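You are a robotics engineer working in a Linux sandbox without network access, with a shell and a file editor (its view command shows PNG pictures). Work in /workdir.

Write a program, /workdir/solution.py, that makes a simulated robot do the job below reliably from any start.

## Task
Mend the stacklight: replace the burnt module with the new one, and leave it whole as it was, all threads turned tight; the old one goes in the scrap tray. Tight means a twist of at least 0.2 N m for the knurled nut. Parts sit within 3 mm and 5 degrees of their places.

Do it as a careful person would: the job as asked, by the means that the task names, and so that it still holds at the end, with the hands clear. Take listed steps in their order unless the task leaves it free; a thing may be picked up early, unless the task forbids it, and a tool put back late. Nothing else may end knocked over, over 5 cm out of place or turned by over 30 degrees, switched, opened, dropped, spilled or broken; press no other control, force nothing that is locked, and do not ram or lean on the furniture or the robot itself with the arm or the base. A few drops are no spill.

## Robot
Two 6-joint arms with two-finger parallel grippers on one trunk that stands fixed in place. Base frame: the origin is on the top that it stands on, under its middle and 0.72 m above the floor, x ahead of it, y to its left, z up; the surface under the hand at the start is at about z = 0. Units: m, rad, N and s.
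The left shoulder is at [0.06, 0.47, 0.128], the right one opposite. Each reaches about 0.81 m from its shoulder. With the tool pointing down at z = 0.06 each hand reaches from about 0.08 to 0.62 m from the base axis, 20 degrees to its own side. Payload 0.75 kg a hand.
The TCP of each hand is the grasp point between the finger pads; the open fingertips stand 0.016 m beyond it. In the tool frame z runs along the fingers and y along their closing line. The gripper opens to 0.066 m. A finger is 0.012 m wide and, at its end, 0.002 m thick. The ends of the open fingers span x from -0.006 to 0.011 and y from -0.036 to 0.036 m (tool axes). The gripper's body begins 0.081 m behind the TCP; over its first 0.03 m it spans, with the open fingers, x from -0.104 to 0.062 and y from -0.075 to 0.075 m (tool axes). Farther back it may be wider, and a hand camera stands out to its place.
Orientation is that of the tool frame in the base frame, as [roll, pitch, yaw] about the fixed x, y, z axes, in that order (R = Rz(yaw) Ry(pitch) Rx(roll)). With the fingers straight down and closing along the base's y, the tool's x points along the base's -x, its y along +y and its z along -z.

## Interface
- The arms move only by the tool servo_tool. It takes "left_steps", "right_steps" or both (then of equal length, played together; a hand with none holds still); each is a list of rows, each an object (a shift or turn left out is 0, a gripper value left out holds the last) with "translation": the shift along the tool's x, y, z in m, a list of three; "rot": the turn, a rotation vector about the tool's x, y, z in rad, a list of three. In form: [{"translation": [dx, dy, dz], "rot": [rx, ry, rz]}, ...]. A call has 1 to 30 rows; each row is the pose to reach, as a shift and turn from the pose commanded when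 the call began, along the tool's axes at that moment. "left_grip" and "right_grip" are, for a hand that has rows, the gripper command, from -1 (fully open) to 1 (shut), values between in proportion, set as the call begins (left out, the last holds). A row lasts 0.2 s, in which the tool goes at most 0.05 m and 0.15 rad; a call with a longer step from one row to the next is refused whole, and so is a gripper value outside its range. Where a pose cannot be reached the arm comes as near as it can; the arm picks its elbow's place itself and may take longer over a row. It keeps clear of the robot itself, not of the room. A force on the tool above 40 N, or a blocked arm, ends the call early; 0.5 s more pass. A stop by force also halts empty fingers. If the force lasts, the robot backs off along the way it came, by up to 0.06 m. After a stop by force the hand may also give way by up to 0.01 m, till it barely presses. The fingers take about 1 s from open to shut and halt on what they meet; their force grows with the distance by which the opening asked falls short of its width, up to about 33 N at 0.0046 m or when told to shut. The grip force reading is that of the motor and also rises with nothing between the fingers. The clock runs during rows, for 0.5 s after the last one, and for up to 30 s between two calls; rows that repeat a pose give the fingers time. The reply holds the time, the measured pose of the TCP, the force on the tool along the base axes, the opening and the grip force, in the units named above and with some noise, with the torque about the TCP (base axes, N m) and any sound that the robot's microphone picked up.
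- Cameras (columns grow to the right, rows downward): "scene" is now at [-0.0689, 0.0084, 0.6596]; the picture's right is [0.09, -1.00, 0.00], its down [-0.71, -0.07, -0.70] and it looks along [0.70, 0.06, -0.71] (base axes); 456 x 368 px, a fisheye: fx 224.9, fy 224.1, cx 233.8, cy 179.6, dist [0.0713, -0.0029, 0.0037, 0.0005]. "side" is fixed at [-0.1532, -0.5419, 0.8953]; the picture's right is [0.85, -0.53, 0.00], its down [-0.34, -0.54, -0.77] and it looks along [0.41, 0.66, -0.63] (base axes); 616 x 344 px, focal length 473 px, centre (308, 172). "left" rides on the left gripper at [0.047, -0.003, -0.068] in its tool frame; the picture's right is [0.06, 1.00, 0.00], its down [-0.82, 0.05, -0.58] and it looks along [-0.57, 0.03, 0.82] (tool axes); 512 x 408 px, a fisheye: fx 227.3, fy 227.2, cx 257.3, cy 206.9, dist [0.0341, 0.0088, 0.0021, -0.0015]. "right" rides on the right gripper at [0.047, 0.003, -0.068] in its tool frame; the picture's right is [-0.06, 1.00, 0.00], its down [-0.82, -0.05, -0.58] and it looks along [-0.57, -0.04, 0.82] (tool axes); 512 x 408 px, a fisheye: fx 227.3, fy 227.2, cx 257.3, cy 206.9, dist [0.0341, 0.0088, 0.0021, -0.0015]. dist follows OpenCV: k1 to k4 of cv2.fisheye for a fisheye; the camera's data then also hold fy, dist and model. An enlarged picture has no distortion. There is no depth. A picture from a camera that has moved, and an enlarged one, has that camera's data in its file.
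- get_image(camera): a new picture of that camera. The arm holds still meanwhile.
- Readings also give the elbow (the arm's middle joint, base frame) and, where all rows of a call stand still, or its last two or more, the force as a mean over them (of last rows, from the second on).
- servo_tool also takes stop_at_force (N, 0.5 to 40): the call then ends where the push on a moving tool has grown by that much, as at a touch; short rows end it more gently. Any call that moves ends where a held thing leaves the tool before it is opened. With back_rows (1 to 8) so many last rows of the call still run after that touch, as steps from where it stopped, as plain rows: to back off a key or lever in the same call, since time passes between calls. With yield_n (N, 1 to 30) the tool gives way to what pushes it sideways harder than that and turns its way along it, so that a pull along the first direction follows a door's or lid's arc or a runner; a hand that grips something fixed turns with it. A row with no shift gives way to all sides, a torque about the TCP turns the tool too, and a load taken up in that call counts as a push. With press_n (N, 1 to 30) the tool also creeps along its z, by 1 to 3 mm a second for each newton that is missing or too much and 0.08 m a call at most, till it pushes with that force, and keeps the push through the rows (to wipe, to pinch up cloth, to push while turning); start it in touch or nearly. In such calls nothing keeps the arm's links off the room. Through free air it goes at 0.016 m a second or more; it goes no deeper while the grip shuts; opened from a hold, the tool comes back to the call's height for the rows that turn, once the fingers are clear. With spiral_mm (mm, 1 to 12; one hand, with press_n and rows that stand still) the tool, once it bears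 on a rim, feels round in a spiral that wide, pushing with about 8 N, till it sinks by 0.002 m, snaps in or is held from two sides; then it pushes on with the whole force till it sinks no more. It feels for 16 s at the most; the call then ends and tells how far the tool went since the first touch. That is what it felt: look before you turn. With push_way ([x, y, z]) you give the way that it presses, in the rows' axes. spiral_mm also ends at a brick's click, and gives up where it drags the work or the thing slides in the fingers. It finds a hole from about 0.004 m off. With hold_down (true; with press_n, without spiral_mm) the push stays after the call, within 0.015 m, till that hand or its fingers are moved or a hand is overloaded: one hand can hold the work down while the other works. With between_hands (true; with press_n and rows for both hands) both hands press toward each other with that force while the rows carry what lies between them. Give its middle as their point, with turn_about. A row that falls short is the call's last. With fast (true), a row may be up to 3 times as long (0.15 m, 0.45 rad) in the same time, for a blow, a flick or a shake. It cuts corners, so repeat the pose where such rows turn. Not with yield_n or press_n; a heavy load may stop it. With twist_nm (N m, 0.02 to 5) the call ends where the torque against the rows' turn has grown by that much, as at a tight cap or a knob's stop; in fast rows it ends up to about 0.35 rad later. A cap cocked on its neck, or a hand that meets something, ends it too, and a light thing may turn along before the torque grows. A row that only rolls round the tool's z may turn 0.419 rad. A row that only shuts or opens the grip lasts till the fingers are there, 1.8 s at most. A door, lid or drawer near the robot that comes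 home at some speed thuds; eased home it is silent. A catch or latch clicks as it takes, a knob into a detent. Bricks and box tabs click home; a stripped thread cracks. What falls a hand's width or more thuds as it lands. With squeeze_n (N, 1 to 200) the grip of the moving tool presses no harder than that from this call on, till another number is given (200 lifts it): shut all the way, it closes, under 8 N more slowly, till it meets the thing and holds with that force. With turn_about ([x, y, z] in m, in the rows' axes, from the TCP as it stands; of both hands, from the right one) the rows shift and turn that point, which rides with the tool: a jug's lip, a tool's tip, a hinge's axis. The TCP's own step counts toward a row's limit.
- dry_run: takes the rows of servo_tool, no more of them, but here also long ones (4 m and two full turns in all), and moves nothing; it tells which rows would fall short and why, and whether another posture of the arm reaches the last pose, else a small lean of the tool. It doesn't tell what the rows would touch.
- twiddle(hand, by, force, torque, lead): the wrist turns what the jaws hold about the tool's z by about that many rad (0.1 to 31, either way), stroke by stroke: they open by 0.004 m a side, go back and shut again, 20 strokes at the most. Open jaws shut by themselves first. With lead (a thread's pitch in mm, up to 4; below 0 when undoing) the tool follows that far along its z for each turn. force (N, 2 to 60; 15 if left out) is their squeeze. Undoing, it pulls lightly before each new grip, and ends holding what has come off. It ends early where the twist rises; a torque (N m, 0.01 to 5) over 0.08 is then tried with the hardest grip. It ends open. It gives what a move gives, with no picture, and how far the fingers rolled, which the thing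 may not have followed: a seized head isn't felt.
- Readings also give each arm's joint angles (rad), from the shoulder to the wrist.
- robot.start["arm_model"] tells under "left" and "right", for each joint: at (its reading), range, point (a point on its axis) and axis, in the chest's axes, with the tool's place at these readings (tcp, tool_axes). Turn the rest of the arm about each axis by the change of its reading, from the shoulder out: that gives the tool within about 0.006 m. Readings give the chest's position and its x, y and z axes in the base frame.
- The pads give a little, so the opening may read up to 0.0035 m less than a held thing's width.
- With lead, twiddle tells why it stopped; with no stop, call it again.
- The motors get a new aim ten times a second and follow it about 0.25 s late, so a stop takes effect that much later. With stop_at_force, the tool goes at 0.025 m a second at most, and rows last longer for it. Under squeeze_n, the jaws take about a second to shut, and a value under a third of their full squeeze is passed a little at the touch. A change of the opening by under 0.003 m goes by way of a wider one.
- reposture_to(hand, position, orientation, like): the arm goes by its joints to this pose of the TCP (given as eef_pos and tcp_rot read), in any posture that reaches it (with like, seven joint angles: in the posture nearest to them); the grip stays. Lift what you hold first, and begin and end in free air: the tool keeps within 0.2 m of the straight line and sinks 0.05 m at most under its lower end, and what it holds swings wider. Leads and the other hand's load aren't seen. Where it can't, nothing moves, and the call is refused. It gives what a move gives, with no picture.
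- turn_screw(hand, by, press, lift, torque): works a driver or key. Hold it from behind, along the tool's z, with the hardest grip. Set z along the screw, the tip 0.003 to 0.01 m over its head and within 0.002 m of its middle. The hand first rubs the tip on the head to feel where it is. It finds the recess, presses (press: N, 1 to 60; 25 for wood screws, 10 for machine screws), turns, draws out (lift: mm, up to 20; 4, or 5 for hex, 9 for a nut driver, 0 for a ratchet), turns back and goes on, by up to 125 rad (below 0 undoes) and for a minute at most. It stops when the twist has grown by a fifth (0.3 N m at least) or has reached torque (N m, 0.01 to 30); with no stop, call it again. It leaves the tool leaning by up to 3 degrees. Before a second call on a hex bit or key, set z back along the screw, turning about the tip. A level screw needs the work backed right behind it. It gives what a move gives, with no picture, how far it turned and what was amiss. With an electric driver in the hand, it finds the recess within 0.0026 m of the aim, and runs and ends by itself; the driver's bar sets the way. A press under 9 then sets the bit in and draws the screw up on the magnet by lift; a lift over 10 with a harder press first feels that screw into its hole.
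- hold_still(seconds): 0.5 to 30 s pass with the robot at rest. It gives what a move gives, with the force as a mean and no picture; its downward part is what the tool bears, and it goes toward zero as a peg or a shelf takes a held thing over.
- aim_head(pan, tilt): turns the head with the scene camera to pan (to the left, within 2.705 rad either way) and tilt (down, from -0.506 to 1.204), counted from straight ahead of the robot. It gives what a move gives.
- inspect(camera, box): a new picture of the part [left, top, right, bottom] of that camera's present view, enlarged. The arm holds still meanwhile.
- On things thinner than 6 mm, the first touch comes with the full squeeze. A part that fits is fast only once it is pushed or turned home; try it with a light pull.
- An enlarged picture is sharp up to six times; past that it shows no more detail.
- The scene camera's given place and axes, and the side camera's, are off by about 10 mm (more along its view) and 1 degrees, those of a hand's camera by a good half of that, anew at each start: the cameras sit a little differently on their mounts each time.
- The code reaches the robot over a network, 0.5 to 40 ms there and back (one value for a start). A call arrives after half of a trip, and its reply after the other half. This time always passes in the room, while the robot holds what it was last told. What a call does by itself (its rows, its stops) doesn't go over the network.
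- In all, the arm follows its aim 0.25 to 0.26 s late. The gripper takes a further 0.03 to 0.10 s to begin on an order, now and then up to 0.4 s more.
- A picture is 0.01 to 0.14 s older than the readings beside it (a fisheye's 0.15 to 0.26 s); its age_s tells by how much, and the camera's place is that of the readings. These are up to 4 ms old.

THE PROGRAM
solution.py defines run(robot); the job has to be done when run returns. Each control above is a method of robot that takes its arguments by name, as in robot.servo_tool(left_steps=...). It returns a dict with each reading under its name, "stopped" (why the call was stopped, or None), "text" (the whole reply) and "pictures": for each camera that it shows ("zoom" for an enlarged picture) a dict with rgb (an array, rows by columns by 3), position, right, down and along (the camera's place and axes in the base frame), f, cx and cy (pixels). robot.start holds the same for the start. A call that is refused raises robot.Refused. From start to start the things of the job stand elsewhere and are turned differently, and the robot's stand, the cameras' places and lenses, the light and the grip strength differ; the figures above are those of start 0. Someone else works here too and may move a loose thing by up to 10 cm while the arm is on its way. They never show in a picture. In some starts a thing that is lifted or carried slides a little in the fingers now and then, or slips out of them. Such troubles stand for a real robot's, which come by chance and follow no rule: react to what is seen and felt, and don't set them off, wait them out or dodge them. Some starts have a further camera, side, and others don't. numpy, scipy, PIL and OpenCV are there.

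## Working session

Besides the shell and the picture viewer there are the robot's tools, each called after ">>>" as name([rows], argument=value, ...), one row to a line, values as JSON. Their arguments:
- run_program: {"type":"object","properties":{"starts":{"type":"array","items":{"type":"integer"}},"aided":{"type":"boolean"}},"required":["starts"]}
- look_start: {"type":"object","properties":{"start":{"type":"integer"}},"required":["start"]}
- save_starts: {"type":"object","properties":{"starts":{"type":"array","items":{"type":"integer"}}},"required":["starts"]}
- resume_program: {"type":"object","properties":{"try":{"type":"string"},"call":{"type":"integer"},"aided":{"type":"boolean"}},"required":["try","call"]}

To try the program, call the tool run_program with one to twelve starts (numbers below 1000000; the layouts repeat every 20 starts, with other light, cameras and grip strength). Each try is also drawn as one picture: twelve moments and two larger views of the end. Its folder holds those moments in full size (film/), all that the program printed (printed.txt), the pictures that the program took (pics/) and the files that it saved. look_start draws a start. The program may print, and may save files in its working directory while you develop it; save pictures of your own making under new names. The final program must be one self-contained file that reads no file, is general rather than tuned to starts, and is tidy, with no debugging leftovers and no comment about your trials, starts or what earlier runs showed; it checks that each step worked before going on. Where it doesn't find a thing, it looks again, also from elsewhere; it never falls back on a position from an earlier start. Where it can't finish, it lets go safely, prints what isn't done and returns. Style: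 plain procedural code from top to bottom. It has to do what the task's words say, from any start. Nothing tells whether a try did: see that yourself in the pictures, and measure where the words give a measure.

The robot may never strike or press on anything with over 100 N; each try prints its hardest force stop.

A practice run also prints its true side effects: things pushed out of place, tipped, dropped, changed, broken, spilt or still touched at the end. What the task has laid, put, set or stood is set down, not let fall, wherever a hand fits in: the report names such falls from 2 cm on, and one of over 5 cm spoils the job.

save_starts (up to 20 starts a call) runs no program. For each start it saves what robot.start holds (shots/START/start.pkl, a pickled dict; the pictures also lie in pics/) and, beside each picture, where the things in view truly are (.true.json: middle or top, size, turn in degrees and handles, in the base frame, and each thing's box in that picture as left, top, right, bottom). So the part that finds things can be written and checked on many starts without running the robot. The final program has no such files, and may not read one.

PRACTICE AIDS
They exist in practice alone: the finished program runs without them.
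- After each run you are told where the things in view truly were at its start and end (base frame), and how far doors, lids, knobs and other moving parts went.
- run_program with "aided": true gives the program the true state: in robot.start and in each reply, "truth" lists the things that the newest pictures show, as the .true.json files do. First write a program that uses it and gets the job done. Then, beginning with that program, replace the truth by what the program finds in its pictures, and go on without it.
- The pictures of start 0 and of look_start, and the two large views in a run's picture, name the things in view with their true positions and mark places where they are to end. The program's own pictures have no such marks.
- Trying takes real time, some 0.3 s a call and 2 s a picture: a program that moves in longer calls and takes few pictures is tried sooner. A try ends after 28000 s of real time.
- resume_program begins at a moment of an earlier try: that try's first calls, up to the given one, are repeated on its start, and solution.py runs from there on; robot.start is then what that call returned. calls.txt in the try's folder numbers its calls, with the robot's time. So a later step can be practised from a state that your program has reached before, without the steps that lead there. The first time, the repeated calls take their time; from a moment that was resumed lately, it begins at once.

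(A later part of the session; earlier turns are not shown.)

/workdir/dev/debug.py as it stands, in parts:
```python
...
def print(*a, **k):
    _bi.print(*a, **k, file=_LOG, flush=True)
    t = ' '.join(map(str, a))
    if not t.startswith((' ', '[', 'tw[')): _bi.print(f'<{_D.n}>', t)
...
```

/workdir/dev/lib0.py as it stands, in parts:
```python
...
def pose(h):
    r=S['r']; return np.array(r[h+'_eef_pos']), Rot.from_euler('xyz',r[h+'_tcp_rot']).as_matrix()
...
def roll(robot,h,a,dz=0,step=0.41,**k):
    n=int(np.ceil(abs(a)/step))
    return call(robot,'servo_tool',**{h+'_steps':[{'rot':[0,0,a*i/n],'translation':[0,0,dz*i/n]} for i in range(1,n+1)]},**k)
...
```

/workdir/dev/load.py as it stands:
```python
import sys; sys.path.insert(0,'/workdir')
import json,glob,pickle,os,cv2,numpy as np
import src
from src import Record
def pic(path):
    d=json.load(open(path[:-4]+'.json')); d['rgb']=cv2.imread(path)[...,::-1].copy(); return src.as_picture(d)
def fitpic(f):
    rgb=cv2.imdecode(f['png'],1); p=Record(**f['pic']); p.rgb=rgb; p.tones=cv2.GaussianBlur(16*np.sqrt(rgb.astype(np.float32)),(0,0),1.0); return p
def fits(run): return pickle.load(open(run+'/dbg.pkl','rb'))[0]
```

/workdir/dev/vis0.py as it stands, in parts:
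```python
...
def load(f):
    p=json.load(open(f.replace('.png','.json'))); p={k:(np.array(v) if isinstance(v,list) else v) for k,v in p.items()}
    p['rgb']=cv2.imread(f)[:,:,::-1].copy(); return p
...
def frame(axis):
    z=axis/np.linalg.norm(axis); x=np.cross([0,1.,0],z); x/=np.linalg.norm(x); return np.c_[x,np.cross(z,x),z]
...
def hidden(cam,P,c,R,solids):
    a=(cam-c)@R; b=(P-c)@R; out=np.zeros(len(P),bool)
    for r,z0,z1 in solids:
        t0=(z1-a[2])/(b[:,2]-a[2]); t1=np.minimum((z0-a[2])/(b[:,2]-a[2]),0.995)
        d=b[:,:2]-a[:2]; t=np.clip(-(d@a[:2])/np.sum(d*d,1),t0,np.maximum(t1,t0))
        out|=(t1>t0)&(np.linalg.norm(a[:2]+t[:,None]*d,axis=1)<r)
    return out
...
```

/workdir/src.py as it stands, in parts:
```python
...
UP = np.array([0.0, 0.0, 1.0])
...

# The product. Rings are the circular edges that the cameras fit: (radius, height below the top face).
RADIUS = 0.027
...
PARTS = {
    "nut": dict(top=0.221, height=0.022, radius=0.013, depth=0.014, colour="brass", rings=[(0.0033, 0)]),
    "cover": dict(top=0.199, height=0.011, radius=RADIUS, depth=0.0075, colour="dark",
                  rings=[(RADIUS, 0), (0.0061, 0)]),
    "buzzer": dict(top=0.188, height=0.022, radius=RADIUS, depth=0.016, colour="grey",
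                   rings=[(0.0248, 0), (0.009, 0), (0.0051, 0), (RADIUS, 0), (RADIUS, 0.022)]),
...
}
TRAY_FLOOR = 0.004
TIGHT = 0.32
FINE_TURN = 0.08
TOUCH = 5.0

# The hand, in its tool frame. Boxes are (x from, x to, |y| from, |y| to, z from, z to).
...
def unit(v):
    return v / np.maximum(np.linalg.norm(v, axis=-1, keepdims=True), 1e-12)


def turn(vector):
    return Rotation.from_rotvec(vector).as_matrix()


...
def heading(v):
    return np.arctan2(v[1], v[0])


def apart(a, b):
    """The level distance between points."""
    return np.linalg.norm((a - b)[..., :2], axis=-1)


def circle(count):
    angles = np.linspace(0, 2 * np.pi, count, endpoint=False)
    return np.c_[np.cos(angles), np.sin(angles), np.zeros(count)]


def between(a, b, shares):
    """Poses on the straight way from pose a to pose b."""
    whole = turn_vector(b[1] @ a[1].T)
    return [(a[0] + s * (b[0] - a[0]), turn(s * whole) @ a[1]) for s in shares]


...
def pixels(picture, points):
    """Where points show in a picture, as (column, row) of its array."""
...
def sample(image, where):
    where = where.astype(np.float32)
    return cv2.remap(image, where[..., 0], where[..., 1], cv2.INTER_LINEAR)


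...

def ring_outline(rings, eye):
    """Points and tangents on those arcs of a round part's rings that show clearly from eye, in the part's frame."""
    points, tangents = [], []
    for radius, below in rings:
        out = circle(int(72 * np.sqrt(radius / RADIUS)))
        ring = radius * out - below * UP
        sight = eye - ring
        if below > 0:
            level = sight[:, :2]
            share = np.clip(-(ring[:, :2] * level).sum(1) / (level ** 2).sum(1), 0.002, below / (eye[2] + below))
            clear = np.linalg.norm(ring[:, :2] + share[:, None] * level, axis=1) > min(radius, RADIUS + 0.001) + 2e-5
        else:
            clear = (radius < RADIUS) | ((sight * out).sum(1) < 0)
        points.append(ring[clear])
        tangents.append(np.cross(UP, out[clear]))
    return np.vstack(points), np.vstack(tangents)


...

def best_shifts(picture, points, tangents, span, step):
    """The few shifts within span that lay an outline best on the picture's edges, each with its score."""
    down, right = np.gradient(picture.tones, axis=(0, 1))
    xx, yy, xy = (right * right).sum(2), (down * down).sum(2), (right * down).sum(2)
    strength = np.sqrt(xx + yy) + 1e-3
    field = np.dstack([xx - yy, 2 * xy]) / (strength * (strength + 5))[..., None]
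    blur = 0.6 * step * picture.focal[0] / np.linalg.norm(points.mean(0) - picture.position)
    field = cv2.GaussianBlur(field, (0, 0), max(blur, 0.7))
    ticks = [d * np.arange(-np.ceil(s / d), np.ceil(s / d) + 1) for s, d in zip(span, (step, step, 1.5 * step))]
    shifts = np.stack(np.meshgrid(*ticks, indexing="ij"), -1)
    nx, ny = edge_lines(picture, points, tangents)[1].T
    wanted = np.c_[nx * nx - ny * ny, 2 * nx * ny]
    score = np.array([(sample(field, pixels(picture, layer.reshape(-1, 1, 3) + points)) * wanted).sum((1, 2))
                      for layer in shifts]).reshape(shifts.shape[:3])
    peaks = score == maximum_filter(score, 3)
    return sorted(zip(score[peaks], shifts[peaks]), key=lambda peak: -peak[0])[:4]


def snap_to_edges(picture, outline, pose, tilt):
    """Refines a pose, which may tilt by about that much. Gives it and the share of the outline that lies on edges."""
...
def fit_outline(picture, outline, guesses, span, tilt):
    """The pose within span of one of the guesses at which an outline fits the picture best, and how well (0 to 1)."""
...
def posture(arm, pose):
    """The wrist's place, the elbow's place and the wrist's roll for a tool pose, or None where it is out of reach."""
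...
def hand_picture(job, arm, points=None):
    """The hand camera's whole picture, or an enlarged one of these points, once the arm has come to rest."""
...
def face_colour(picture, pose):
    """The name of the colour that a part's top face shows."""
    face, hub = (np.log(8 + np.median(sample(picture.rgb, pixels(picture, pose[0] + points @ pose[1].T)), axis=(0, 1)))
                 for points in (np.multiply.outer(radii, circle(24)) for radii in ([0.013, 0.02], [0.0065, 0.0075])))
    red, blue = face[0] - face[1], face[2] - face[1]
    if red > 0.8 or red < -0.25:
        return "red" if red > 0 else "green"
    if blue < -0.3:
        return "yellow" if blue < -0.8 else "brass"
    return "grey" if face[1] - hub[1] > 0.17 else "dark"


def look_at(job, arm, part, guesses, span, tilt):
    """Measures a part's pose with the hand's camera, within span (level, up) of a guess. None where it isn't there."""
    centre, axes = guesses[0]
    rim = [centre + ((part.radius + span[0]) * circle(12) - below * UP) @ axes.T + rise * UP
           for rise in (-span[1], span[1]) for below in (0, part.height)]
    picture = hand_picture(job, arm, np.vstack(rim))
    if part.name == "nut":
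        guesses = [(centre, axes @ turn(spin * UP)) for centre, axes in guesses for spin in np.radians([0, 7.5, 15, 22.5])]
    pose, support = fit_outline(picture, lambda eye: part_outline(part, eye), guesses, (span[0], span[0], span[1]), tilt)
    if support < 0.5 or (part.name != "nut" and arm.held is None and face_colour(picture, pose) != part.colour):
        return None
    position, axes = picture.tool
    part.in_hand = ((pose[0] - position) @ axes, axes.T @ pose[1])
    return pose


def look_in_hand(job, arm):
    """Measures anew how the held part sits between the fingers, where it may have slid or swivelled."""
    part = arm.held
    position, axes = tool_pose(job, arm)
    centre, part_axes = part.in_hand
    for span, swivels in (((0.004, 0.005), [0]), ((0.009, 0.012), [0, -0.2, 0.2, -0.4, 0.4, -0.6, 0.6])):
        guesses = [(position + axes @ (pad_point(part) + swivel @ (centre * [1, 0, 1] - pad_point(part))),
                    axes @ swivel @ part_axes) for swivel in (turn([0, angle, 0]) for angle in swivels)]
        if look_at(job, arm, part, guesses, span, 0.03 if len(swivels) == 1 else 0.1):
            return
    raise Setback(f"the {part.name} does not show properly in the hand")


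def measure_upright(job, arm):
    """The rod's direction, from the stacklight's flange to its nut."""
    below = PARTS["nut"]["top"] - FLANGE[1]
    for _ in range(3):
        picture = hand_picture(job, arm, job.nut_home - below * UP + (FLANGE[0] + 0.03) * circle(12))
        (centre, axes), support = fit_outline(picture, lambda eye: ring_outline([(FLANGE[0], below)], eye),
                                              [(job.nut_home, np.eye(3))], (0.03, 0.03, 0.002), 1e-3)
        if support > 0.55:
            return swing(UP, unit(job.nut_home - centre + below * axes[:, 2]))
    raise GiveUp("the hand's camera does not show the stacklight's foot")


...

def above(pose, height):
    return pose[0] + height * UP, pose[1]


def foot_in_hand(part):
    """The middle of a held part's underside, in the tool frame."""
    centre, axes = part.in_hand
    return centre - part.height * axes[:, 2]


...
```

View /workdir/dev/m.png

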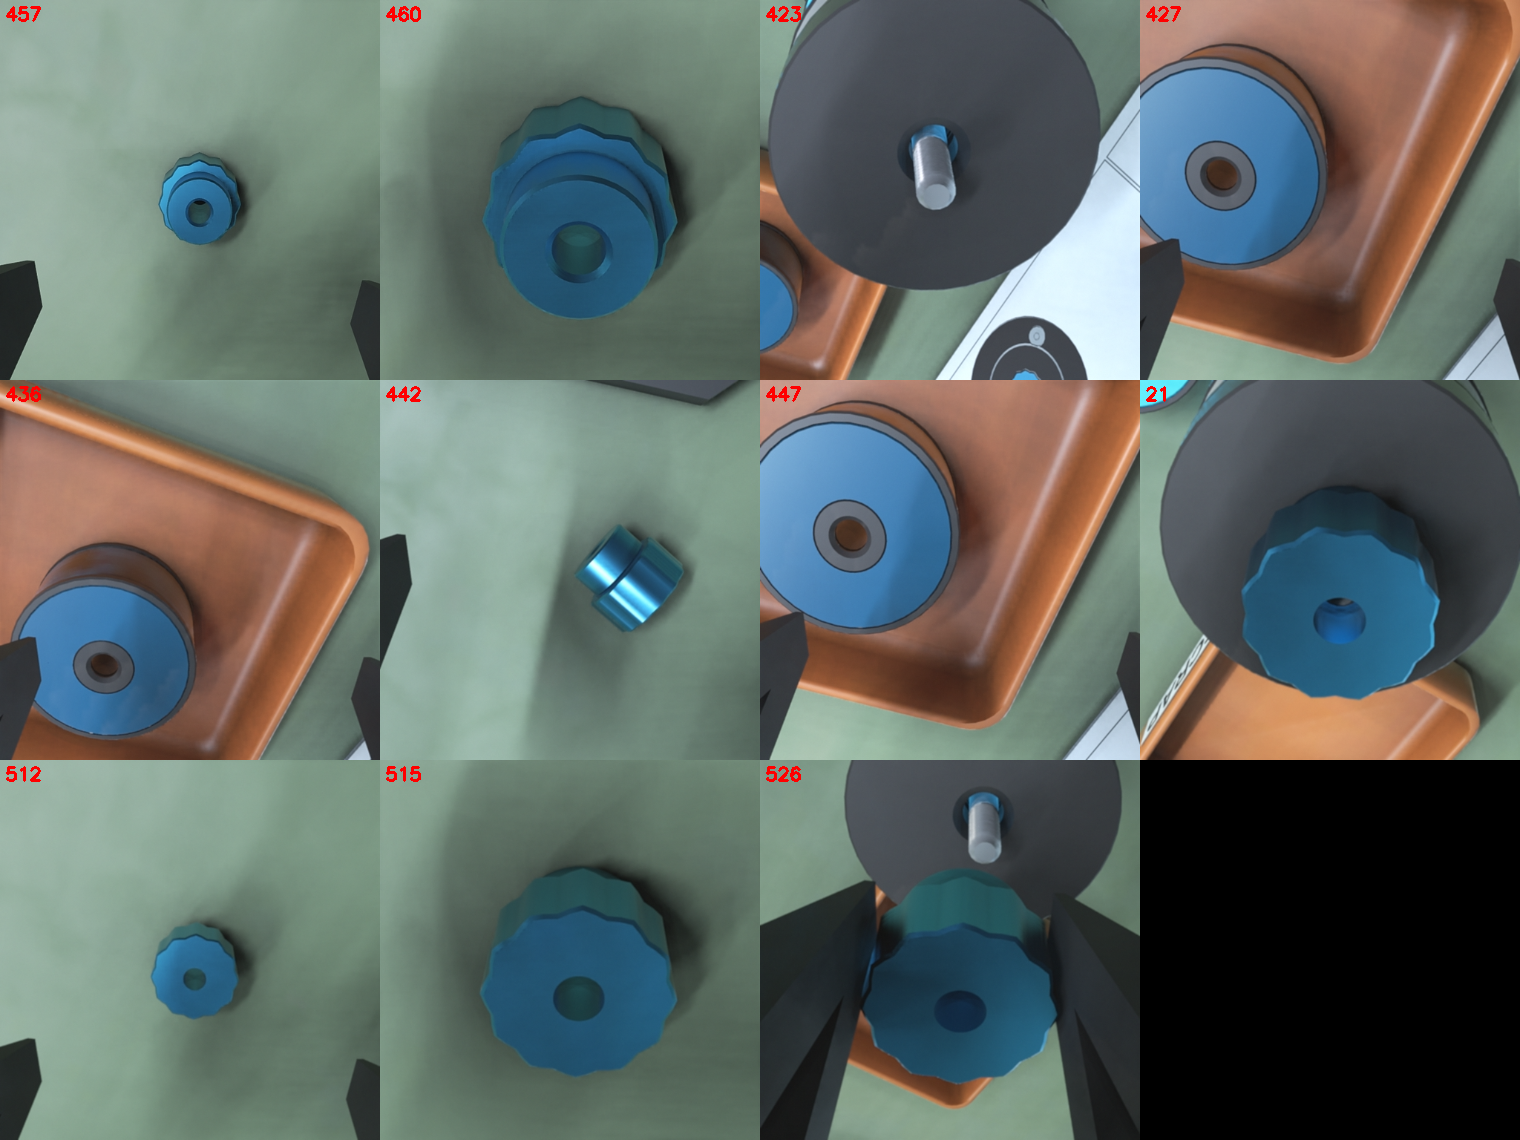

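```bash
cd /workdir && cp src.py dev/src_v023.py && cat > dev/t20.py <<'EOF'
from load import *
from src import *
from multiprocessing import Pool
import random
F=[]
for run in sorted(glob.glob('runs/02[123]_start*')):
    if not os.path.exists(run+'/dbg.pkl'): continue
    fs=[f for f in fits(run) if f['tag']=='nut' and f['q']>0.5 and f['truth'] and f['truth'].get('tilt',9)<4]
    random.seed(1); F+=random.sample(fs,min(7,len(fs)))
P=[(fitpic(f),f['c'],f['R']) for f in F]
def outl(p):
    def star(r1,r2):
        corners = circle(24) * np.tile([r1,r2], 12)[:, None]
        sides = np.roll(corners, -1, axis=0) - corners
        return np.vstack([corners + share * sides for share in (0.25, 0.5, 0.75)]),np.tile(unit(sides), (3, 1))
    a,ta=star(p['a1'],p['a2']); b,tb=star(p['b1'],p['b2']); o=circle(25)
    def f(eye):
        near = unit(b) @ unit(eye * [1, 1, 0]) > 0.7
        return np.vstack([a-p['c']*UP,b[near]-p['k']*UP,o*p['h']]),np.vstack([ta,tb[near],np.cross(UP,o)])
    return f
def score(p):
    o=outl(p); return np.mean([snap_to_edges(pic,o,(c,R),0.003)[1] for pic,c,R in P])
if __name__=='__main__':
    p=dict(a1=.013,a2=.012,b1=.013,b2=.012,k=.014,h=.0033,c=0); print(len(P),score(p))
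    with Pool(8) as pool:
      for it in range(2):
        for k,st in (('k',6e-4),('a2',1e-4),('h',1e-4),('c',2e-4),('b1',2e-4),('b2',2e-4)):
            c=[dict(p,**{k:p[k]+i*st/(it+1)}) for i in range(-4,4)]; s=pool.map(score,c); p=c[int(np.argmax(s))]; print(k,round(p[k]*1e3,2),np.round(s,3),flush=True)
EOF
nproc; cd /workdir && time python3 dev/t20.py
```

```text
2
98 0.7681581907126368
k 13.4 [0.751 0.762 0.775 0.776 0.768 0.745 0.724 0.707]
a2 11.9 [0.719 0.714 0.749 0.779 0.776 0.77  0.77  0.768]
h 3.4 [0.72  0.726 0.731 0.737 0.779 0.836 0.828 0.747]
c 0.0 [0.713 0.748 0.771 0.815 0.836 0.813 0.781 0.774]
b1 13.0 [0.784 0.789 0.811 0.832 0.836 0.834 0.811 0.804]
b2 12.2 [0.777 0.782 0.79  0.818 0.836 0.848 0.825 0.807]
k 13.4 [0.812 0.811 0.827 0.84  0.848 0.833 0.818 0.809]
a2 12.0 [0.748 0.771 0.792 0.828 0.848 0.852 0.853 0.849]
h 3.45 [0.754 0.755 0.783 0.83  0.853 0.861 0.852 0.828]
c 0.0 [0.772 0.798 0.837 0.855 0.861 0.854 0.838 0.811]
b1 13.0 [0.81  0.82  0.839 0.855 0.861 0.86  0.854 0.855]
b2 12.2 [0.821 0.84  0.853 0.857 0.861 0.857 0.842 0.829]
real	6m39.870s
user	12m45.719s
sys	0m1.736s
```

```bash
cd /workdir && python3 - <<'EOF'
from dev.load import *
from src import *
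job=pickle.load(open('runs/023_start9/job.pkl','rb')); a=job.worker
w=a.aim[0]-a.length*a.aim[1][:,2]; print(a.name,np.degrees(job.lean),np.linalg.norm(w-a.shoulder),a.upper+a.fore, posture(a,a.aim), job.foot)
for run in sorted(glob.glob('runs/02[123]_start*')):
    if os.path.exists(run+'/dbg.pkl'):
        m=pickle.load(open(run+'/dbg.pkl','rb'))[1]; g=[x[12] for x in m if len(x)>12 and x[12]>15]
        print(run[5:],np.round(np.median(g),1) if g else None,end='; ')
print()
for run in sorted(glob.glob('runs/02[123]_start*')):
    if not os.path.exists(run+'/dbg.pkl'): continue
    S={}
    for f in fits(run):
        if f['tag'] in PARTS and f['tag']!='nut' and f['q']>0.6 and not f['held'] and f['truth'] and np.linalg.norm(f['c'][:2]-f['truth']['centre'][:2])<0.015:
            p=fitpic(f); pose=(f['c'],f['R'])
            face, hub = (np.log(8 + np.median(sample(p.rgb, pixels(p, pose[0] + points @ pose[1].T)), axis=(0, 1))) for points in (np.multiply.outer(radii, circle(24)) for radii in ([0.013, 0.02], [0.0065, 0.0075])))
            S.setdefault(f['tag'],[]).append([face[0]-face[1],face[2]-face[1],face[1]-hub[1],face[1]])
    globals().setdefault('A',{})
    for k,v in S.items(): A.setdefault(k,[]).extend(v)
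np.set_printoptions(precision=2,suppress=True,linewidth=200)
for k,v in A.items(): print(k,len(v),*np.percentile(v,[0,3,50,97,100],axis=0).T)
EOF
```

```text
left 14.999999999999998 0.6083781366616678 0.6059035804904433 None [ 0.31832589 -0.00616211  0.        ]
021_start1 32.9; 021_start13 32.9; 021_start15 33.0; 021_start2 32.9; 021_start7 33.0; 021_start9 33.0; 022_start5 33.0; 022_start8 32.9; 023_start1 32.9; 023_start13 32.9; 023_start2 32.9; 023_start4 32.9; 023_start7 33.0; 023_start9 33.0; 
cover 44 [0.03 0.04 0.07 0.11 0.12] [-0.11 -0.1  -0.07 -0.05 -0.05] [-0.05 -0.04  0.01  0.05  0.08] [4.08 4.15 4.29 4.42 4.42]
buzzer 43 [0.02 0.02 0.06 0.1  0.1 ] [-0.12 -0.09 -0.07 -0.05 -0.05] [0.22 0.45 0.84 0.93 0.93] [4.88 4.91 5.16 5.31 5.32]
red module 43 [1.18 1.38 1.49 1.6  1.65] [-0.14 -0.12 -0.05 -0.02 -0.02] [-0.62 -0.55 -0.41 -0.22 -0.02] [3.74 3.74 3.98 4.12 4.13]
burnt module 27 [0.25 0.25 0.31 0.37 0.37] [-0.69 -0.68 -0.64 -0.5  -0.49] [0.22 0.23 0.28 0.34 0.36] [3.3  3.3  4.54 4.8  4.89]
new module 38 [0.03 0.06 0.17 0.27 0.29] [-2.08 -2.06 -1.43 -0.89 -0.77] [0.48 0.5  0.94 1.17 1.18] [4.7  4.77 5.33 5.51 5.55]
```

```bash
cd /workdir && cat > dev/edit1.py <<'EOF'
import re
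s=open('src.py').read()
def rep(a,b,new):
    """replace from marker a up to (not including) marker b"""
    global s
    i=s.index(a); j=s.index(b,i); s=s[:i]+new+s[j:]
def sub(a,new):
    global s
    assert s.count(a)==1,(s.count(a),a); s=s.replace(a,new)

rep('# The product.','TRAY_FLOOR','''# The product. A part's bodies are the cylinders that it is made of, and its rings are the circular edges that the
# cameras fit: both are (radius, how far below the top face). Its depth is how far down the fingertips take it.
RADIUS = 0.027
FLANGE = (0.042, 0.003)
ROD_TOP = 0.215
THREAD_START = 0.205
PITCH = 0.001
FACE_RADII = (0.0051, 0.009, 0.0248, RADIUS)
MODULE = dict(height=0.032, radius=RADIUS, bodies=[(RADIUS, 0.032)],
              rings=[(radius, below) for radius in FACE_RADII for below in (0, 0.032)])
PARTS = {
    "nut": dict(top=0.221, depth=0.014, colour="brass", height=0.022, radius=0.013,
                bodies=[(0.013, 0.0134), (0.0105, 0.022)], rings=[(0.00345, 0), (0.0043, 0.022), (0.0105, 0.022)]),
    "cover": dict(top=0.199, depth=0.0075, colour="dark", height=0.011, radius=RADIUS, bodies=[(RADIUS, 0.011)],
                  rings=[(0.0061, 0), (RADIUS, 0)]),
    "buzzer": dict(top=0.188, depth=0.016, colour="grey", height=0.022, radius=RADIUS, bodies=[(RADIUS, 0.022)],
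                   rings=[(radius, below) for radius in FACE_RADII for below in (0, 0.022)]),
    "red module": dict(top=0.166, depth=0.020, colour="red", **MODULE),
    "burnt module": dict(top=0.134, depth=0.012, colour="brass", **MODULE),
    "new module": dict(top=0.134, depth=0.012, colour="yellow", **MODULE),
    "green module": dict(top=0.102, depth=0.012, colour="green", **MODULE),
}
''')
sub('''TIGHT = 0.32
FINE_TURN = 0.08
TOUCH = 5.0
''','''
# The wrist's twist at which the nut counts as tight, with a margin over the 0.2 N m that the job asks for, and the
# lesser twist that will do where the fingers keep sliding on it.
TIGHT = 0.35
FIRM = 0.27
FINE_TURN = 0.08
TOUCH = 5.0
TIPPING_LEAN = np.radians(36)
''')

rep('def ring_outline','def best_shifts','''def hidden(points, eye, bodies):
    """Which points lie behind one of these bodies as seen from eye, all in the part's frame."""
    sight = eye - points + 1e-9
    nearest = -(points * sight)[:, :2].sum(1) / (sight[:, :2] ** 2).sum(1)
    behind = np.zeros(len(points), bool)
    for radius, below in bodies:
        enter, leave = np.sort((np.array([5e-5 - below, -5e-5]) - points[:, 2:]) / sight[:, 2:]).clip(0, 1).T
        passing = apart(points + np.clip(nearest, enter, leave)[:, None] * sight, 0)
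        behind |= (leave > enter) & (passing < radius - 1e-6)
    return behind


def ring_outline(rings, bodies, eye):
    """Points and tangents on those arcs of a round part's rings that show clearly from eye, in the part's frame."""
    points, tangents = [], []
    for radius, below in rings:
        out = circle(int(72 * np.sqrt(radius / RADIUS)))
        ring = radius * out - below * UP
        clear = ~hidden(ring, eye, bodies)
        if radius == RADIUS and (eye[2] < -below if below else eye[2] > 0):
            clear &= ((eye - ring) * out).sum(1) < 0
        points.append(ring[clear])
        tangents.append(np.cross(UP, out[clear]))
    return np.vstack(points), np.vstack(tangents)


def knurl_outline(nut, eye):
    """Points and tangents on the twelve-pointed edges of the nut's knurl."""
    corners = circle(24) * np.tile([0.013, 0.0121], 12)[:, None]
    sides = np.roll(corners, -1, axis=0) - corners
    star = np.vstack([corners + share * sides for share in (0.25, 0.5, 0.75)])
    near, below = unit(star) @ unit(eye * [1, 1, 0]) > 0.7, nut.bodies[0][1]
    points, tangents = np.vstack([star, star - below * UP]), np.tile(unit(sides), (6, 1))
    clear = np.r_[near | (eye[2] > 0), near | (eye[2] < -below)] & ~hidden(points, eye, nut.bodies[1:])
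    return points[clear], tangents[clear]


def flank_outline(bodies, eye):
    """Points and tangents on the straight flanks of a part that is seen from the side."""
    points, start = [], 0.0
    for radius, below in bodies:
        for side in (-1, 1):
            out = level(heading(eye) + side * np.arccos(radius / max(apart(eye, 0), radius)))
            points += [radius * out - z * UP for z in np.arange(start + 0.001, below - 0.0005, 0.001)]
        start = below
    return np.array(points), np.tile(UP, (len(points), 1))


def part_outline(part, eye):
    pieces = [ring_outline(part.rings, part.bodies, eye)]
    if part.name == "nut":
        pieces.append(knurl_outline(part, eye))
    if abs(eye[2]) < 0.8 * apart(eye, 0):
        pieces.append(flank_outline(part.bodies, eye))
    return tuple(np.vstack(piece) for piece in zip(*pieces))


''')
sub('''def apart(a, b):''','''def level(yaw):
    return np.array([np.cos(yaw), np.sin(yaw), 0.0])


def apart(a, b):''')
sub('''def between(a, b, shares):''','''def above(pose, height):
    return pose[0] + height * UP, pose[1]


def is_standing(pose):
    return pose[1][2, 2] > 0.9


def between(a, b, shares):''')
s=s.replace('''def above(pose, height):
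    return pose[0] + height * UP, pose[1]


def foot_in_hand''','def foot_in_hand')
sub('''        (centre, axes), support = fit_outline(picture, lambda eye: ring_outline([(FLANGE[0], below)], eye),
                                              [(job.nut_home, np.eye(3))], (0.03, 0.03, 0.002), 1e-3)''',
'''        (centre, axes), support = fit_outline(picture, lambda eye: ring_outline(flange, column, eye),
                                              [(job.nut_home, np.eye(3))], (0.03, 0.03, 0.002), 1e-3)''')
sub('''    below = PARTS["nut"]["top"] - FLANGE[1]
''','''    below = PARTS["nut"]["top"] - FLANGE[1]
    flange, column = [(FLANGE[0], below)], [(RADIUS + 0.001, below)]
''')
sub('''        return "yellow" if blue < -0.8 else "brass"''','''        return "yellow" if face[1] - hub[1] - blue > 1.15 else "brass"''')

rep('def look_at','def look_in_hand','''def fit_part(picture, part, guesses, span, tilt):
    if part.name == "nut" and abs(guesses[0][1][2, 2]) > 0.5:
        spins = [turn(spin * UP) for spin in np.radians([0, 7.5, 15, 22.5])]
        guesses = [(centre, axes @ spin) for centre, axes in guesses for spin in spins]
    return fit_outline(picture, lambda eye: part_outline(part, eye), guesses, (span[0], span[0], span[1]), tilt)


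def fallen_poses(part, standing):
    """Groups of poses that a part may have come to rest in instead of standing: on its side or on its head."""
    foot, upright = standing[0] - part.height * UP, standing[1]
    yaws = np.radians(np.arange(0, 360 if part.name == "nut" else 180, 15))
    lying = [upright @ turn(yaw * UP) @ turn([0, np.pi / 2, 0]) for yaw in yaws]
    yield [(foot + part.radius * UP + part.height / 2 * axes[:, 2], axes) for axes in lying]
    if part.name == "nut":
        yield [(foot, upright @ turn([np.pi, 0, 0]))]


def look_at(job, arm, part, guesses, span, tilt, loose=False):
    """Measures a part's pose with the hand's camera, within span (level, up) of a guess. None where it isn't there."""
    centre, axes = guesses[0]
    rim = [centre + ((part.radius + span[0]) * circle(12) - below * UP) @ axes.T + rise * UP
           for rise in (-span[1], span[1]) for below in (0, part.height)]
    picture = hand_picture(job, arm, np.vstack(rim))
    pose, support = fit_part(picture, part, guesses, span, tilt)
    if loose and support < 0.85:
        for fallen in fallen_poses(part, guesses[0]):
            other, other_support = fit_part(picture, part, fallen, span, 0.08)
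            if other_support > max(support, 0.6):
                pose, support = other, other_support
    has_face = part.name != "nut" and arm.held is None and is_standing(pose)
    if support < 0.5 or (has_face and face_colour(picture, pose) != part.colour):
        return None
    position, axes = picture.tool
    part.in_hand = ((pose[0] - position) @ axes, axes.T @ pose[1])
    return pose


''')
open('src.py','w').write(s)
EOF
python3 dev/edit1.py && cat > dev/t21.py <<'EOF'
from load import *
from src import *
import random,time
np.set_printoptions(precision=2,suppress=True,linewidth=200)
P={n:Record(name=n,**v) for n,v in PARTS.items()}
out=[]
for run,ns in (('runs/018_start0',(437,457,460)),('runs/019_start3',(407,442,427,436))):
  for f in fits(run):
    if f['n'] in ns and f['tag']=='nut':
        p=fitpic(f); part=P['nut']; t=time.time(); g=(f['guess'][0],np.eye(3)) 
        R=[fit_part(p,part,[g],f['span'],0.03)]+[fit_part(p,part,G,f['span'],0.08) for G in fallen_poses(part,g)]
        print(f['n'],f['truth']['tilt'],f['truth']['centre'],[round(r[1],2) for r in R],round(time.time()-t,1))
        (c,A),q=max(R,key=lambda r:r[1]); print('    ',(c-0.011*A[:,2])*1e3,A[:,2])
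        im=p.rgb[...,::-1].copy()
        for u in pixels(p,c+part_outline(part,(p.position-c)@A)[0]@A.T): cv2.circle(im,tuple(np.round(u*16).astype(int)),14,(255,0,255),-1,cv2.LINE_AA,4)
        if f['n'] in (457,460,442):
            m=pixels(p,c-0.011*A[:,2]).astype(int); h=int(0.024*p.focal[0]/np.linalg.norm(c-p.position)); im=cv2.copyMakeBorder(im,h,h,h,h,0); out.append(cv2.resize(im[m[1]:m[1]+2*h,m[0]:m[0]+2*h],(400,400)))
cv2.imwrite('dev/m.png',np.hstack(out))
S={}
for run in sorted(glob.glob('runs/023_start*')):
    fs=[f for f in fits(run) if f['tag'] in P and f['q']>0.45]; random.seed(0)
    for f in random.sample(fs,25):
        p=fitpic(f); (c,A),q=snap_to_edges(p,lambda e:part_outline(P[f['tag']],e),(f['c'],f['R']),f['tilt'])
        S.setdefault(f['tag'],[]).append([f['q'],q,np.linalg.norm(c-f['c'])*1e3])
for k,v in S.items(): print(k,len(v),np.mean(v,0),np.min(v,0),np.max(v,0))
EOF
python3 dev/t21.py
```

```text
437 0 [0.179, 0.289, 0.011] [0.98, 0.48, 0.47] 10.0
     [178.32 287.18  10.14] [ 0.02 -0.02  1.  ]
457 180 [0.115, 0.268, 0.011] [0.76, 0.49, 0.89] 8.1
     [115.04 265.73   4.49] [-0.03  0.03 -1.  ]
460 180 [0.115, 0.268, 0.011] [0.53, 0.39, 0.61] 4.3
     [115.17 265.26   6.42] [-0.02  0.05 -1.  ]
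407 0 [0.159, 0.272, 0.011] [0.93, 0.35, 0.51] 9.4
     [165.65 283.53   9.52] [-0.03 -0.02  1.  ]
427 90 [0.09, 0.316, 0.013] [0.34, 0.5, 0.45] 10.2
     [323.03  -5.19  -2.78] [-0.97 -0.22 -0.11]
436 90 [0.09, 0.316, 0.013] [0.28, 0.63, 0.38] 8.9
     [310.98  44.     3.82] [-0.23  0.97 -0.1 ]
442 90 [0.09, 0.316, 0.013] [0.51, 0.61, 0.43] 8.6
     [101.92 329.31  27.55] [ 0.86 -0.51  0.02]
red module 14 [0.82 0.83 0.12] [0.66 0.68 0.01] [0.96 0.96 0.47]
buzzer 26 [0.91 0.91 0.05] [0.76 0.75 0.  ] [0.99 0.98 0.57]
nut 52 [0.77 0.81 0.25] [0.63 0.62 0.02] [0.97 0.95 1.55]
cover 21 [0.87 0.86 0.11] [0.75 0.75 0.  ] [0.95 0.95 1.06]
burnt module 23 [0.83 0.85 0.07] [0.49 0.57 0.  ] [0.98 0.98 0.4 ]
new module 14 [0.92 0.92 0.03] [0.85 0.84 0.  ] [1.   0.99 0.14]
```

View /workdir/dev/m.png

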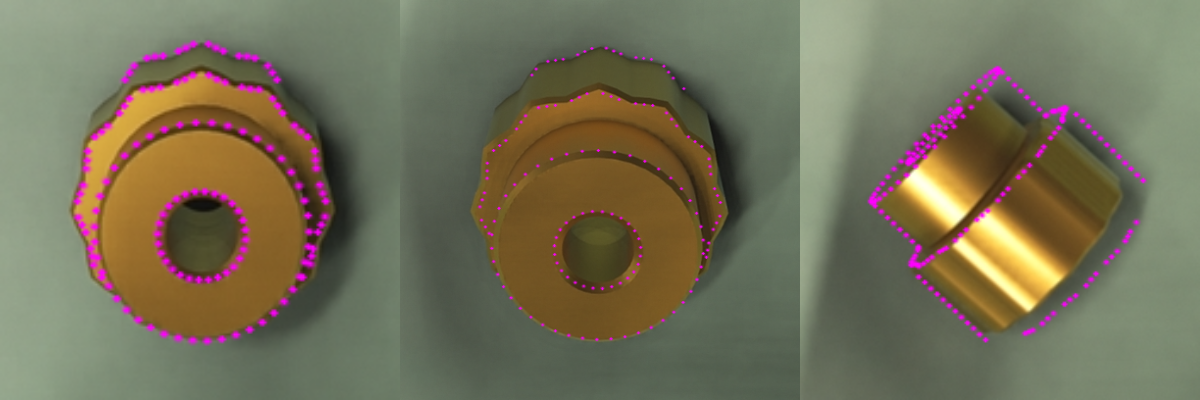

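```bash
cd /workdir && cat > dev/t22.py <<'EOF'
from load import *
from src import *
np.set_printoptions(precision=2,suppress=True,linewidth=200)
fs={f['n']:f for r in ('runs/018_start0','runs/019_start3') for f in fits(r) if f['tag']=='nut' and (f['n'] in (457,460) and '018' in r or f['n']==442 and '019' in r)}
pics={n:fitpic(f) for n,f in fs.items()}
def nut(rc=0.010,re=0.0096,rh=0.004,k=0.0134,extra=()):
    d=dict(PARTS['nut']); d.update(bodies=[(0.013,k),(rc,0.022)],rings=[(0.00345,0),(rh,0.022),(re,0.022),*extra]); return Record(name='nut',**d)
inv=turn([np.pi,0,0]); ly=turn(np.arctan2(-0.51,0.86)*UP)@turn([0,np.pi/2,0])
G={457:[(np.array([.115,.2657,-.001]),inv)],460:[(np.array([.115,.2657,-.001]),inv)],442:[(np.array([.0966,.3275,.0115])+0.011*ly[:,2],ly)]}
def go(part,draw=False):
    r=[];out=[]
    for n in (457,460,442):
        p=pics[n]; (c,A),q=fit_part(p,part,G[n],(0.005,0.002),0.05); r+= [q,(c-0.011*A[:,2])[2]*1e3]
        if draw:
            im=p.rgb[...,::-1].copy(); m=pixels(p,c-0.011*A[:,2]).astype(int); h=int(0.02*p.focal[0]/np.linalg.norm(c-p.position)); k=480/(2*h)
            im=cv2.resize(cv2.copyMakeBorder(im,h,h,h,h,0)[m[1]:m[1]+2*h,m[0]:m[0]+2*h],(480,480),interpolation=cv2.INTER_CUBIC)
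            for u in pixels(p,c+part_outline(part,(p.position-c)@A)[0]@A.T): cv2.circle(im,tuple(np.round(((u-m+h+.5)*k-.5)*16).astype(int)),22,(255,0,255),-1,cv2.LINE_AA,4)
            out.append(im)
    if draw: cv2.imwrite('dev/m.png',np.hstack(out))
    return np.array(r)
if __name__=='__main__':
  for re in (.0092,.0095,.0098,.0101):
    print(re,*[go(nut(re=re,rh=rh)) for rh in (.0033,.004)])
  go(nut(),True)
EOF
python3 dev/t22.py
```

```text
0.0092 [ 0.82 12.78  0.63 12.69  0.51 14.2 ] [ 0.84 14.11  0.61 12.78  0.49 17.21]
0.0095 [ 0.88 13.96  0.78 12.61  0.44 16.15] [ 0.89 10.82  0.61 10.64  0.47 17.3 ]
0.0098 [ 0.93 12.34  0.7  10.7   0.48 14.31] [ 0.87 12.15  0.73 10.46  0.48 14.68]
0.0101 [ 0.85  8.39  0.74  8.56  0.46 14.72] [ 0.84  8.8   0.76  8.49  0.47 17.46]
```

View /workdir/dev/m.png

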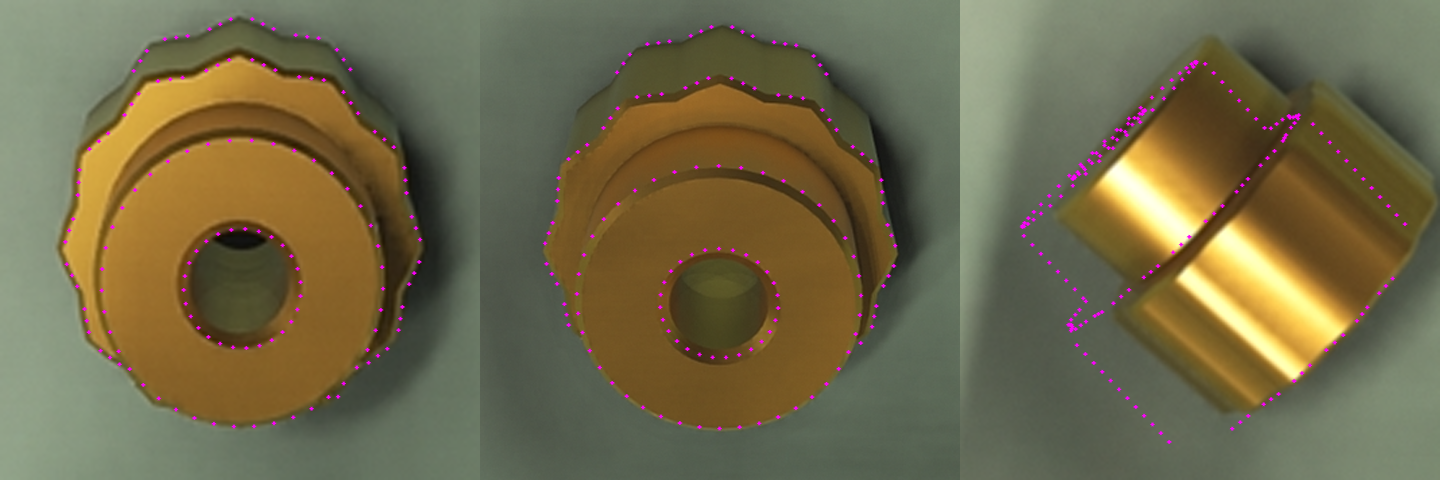

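```bash
cd /workdir && python3 - <<'EOF'
s=open('src.py').read()
i=s.index('def flank_outline'); j=s.index('def best_shifts')
s=s[:i]+'''def side_outline(bodies, eye):
    """Points and tangents on the flanks and the near rims of a part that is seen from the side."""
    points, tangents, start = [], [], 0.0
    for radius, below in bodies:
        half = np.arccos(radius / max(apart(eye, 0), radius))
        for side in (-1, 1):
            flank = [radius * level(heading(eye) + side * half) - z * UP for z in np.linspace(start, below, 16)[2:-2]]
            points, tangents = points + flank, tangents + [UP] * len(flank)
        for angle in heading(eye) + np.arcsin(np.linspace(-0.9, 0.9, 18) * np.sin(half)):
            rims = [(radius - 0.0004) * level(angle) - z * UP for z in ([below] if start else [0, below])]
            points, tangents = points + rims, tangents + [level(angle + np.pi / 2)] * len(rims)
        start = below
    points, tangents = np.array(points), np.array(tangents)
    clear = ~hidden(points * [1.05, 1.05, 1], eye, bodies)
    return points[clear], tangents[clear]


def part_outline(part, eye):
    """Points and tangents on the edges that a part shows to an eye, in the part's frame."""
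    rise = abs(unit(eye + part.height / 2 * UP)[2])
    pieces = [ring_outline(part.rings, part.bodies, eye)] if rise > 0.4 else []
    if rise < 0.65:
        pieces.append(side_outline(part.bodies, eye))
    elif part.name == "nut":
        pieces.append(knurl_outline(part, eye))
    return tuple(np.vstack(piece) for piece in zip(*pieces))


'''+s[j:]
s=s.replace('bodies=[(0.013, 0.0134), (0.0105, 0.022)], rings=[(0.00345, 0), (0.0043, 0.022), (0.0105, 0.022)]','bodies=[(0.013, 0.0134), (0.01, 0.022)], rings=[(0.00345, 0), (0.004, 0.022), (0.0096, 0.022)]')
open('src.py','w').write(s)
EOF
sed -i 's/^S={}/sys.exit()/' dev/t21.py; python3 dev/t21.py
```

```text
437 0 [0.179, 0.289, 0.011] [0.98, 0.44, 0.53] 8.9
     [178.32 287.18  10.14] [ 0.02 -0.02  1.  ]
457 180 [0.115, 0.268, 0.011] [0.76, 0.54, 0.89] 7.9
     [114.77 266.7    9.96] [-0.02  0.02 -1.  ]
460 180 [0.115, 0.268, 0.011] [0.54, 0.34, 0.69] 5.3
     [113.98 266.99  12.17] [ 0.01 -0.02 -1.  ]
407 0 [0.159, 0.272, 0.011] [0.93, 0.46, 0.54] 8.0
     [165.86 283.25   7.96] [ 0.   -0.07  1.  ]
427 90 [0.09, 0.316, 0.013] [0.38, 0.34, 0.42] 8.0
     [281.92 -21.55 -16.39] [-0.29  0.02 -0.96]
436 90 [0.09, 0.316, 0.013] [0.32, 0.4, 0.43] 7.1
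     [284.76  -8.96  12.41] [-0.01  0.1  -0.99]
442 90 [0.09, 0.316, 0.013] [0.51, 0.76, 0.47] 6.9
     [101.24 329.41  20.47] [ 0.88 -0.47 -0.  ]
```

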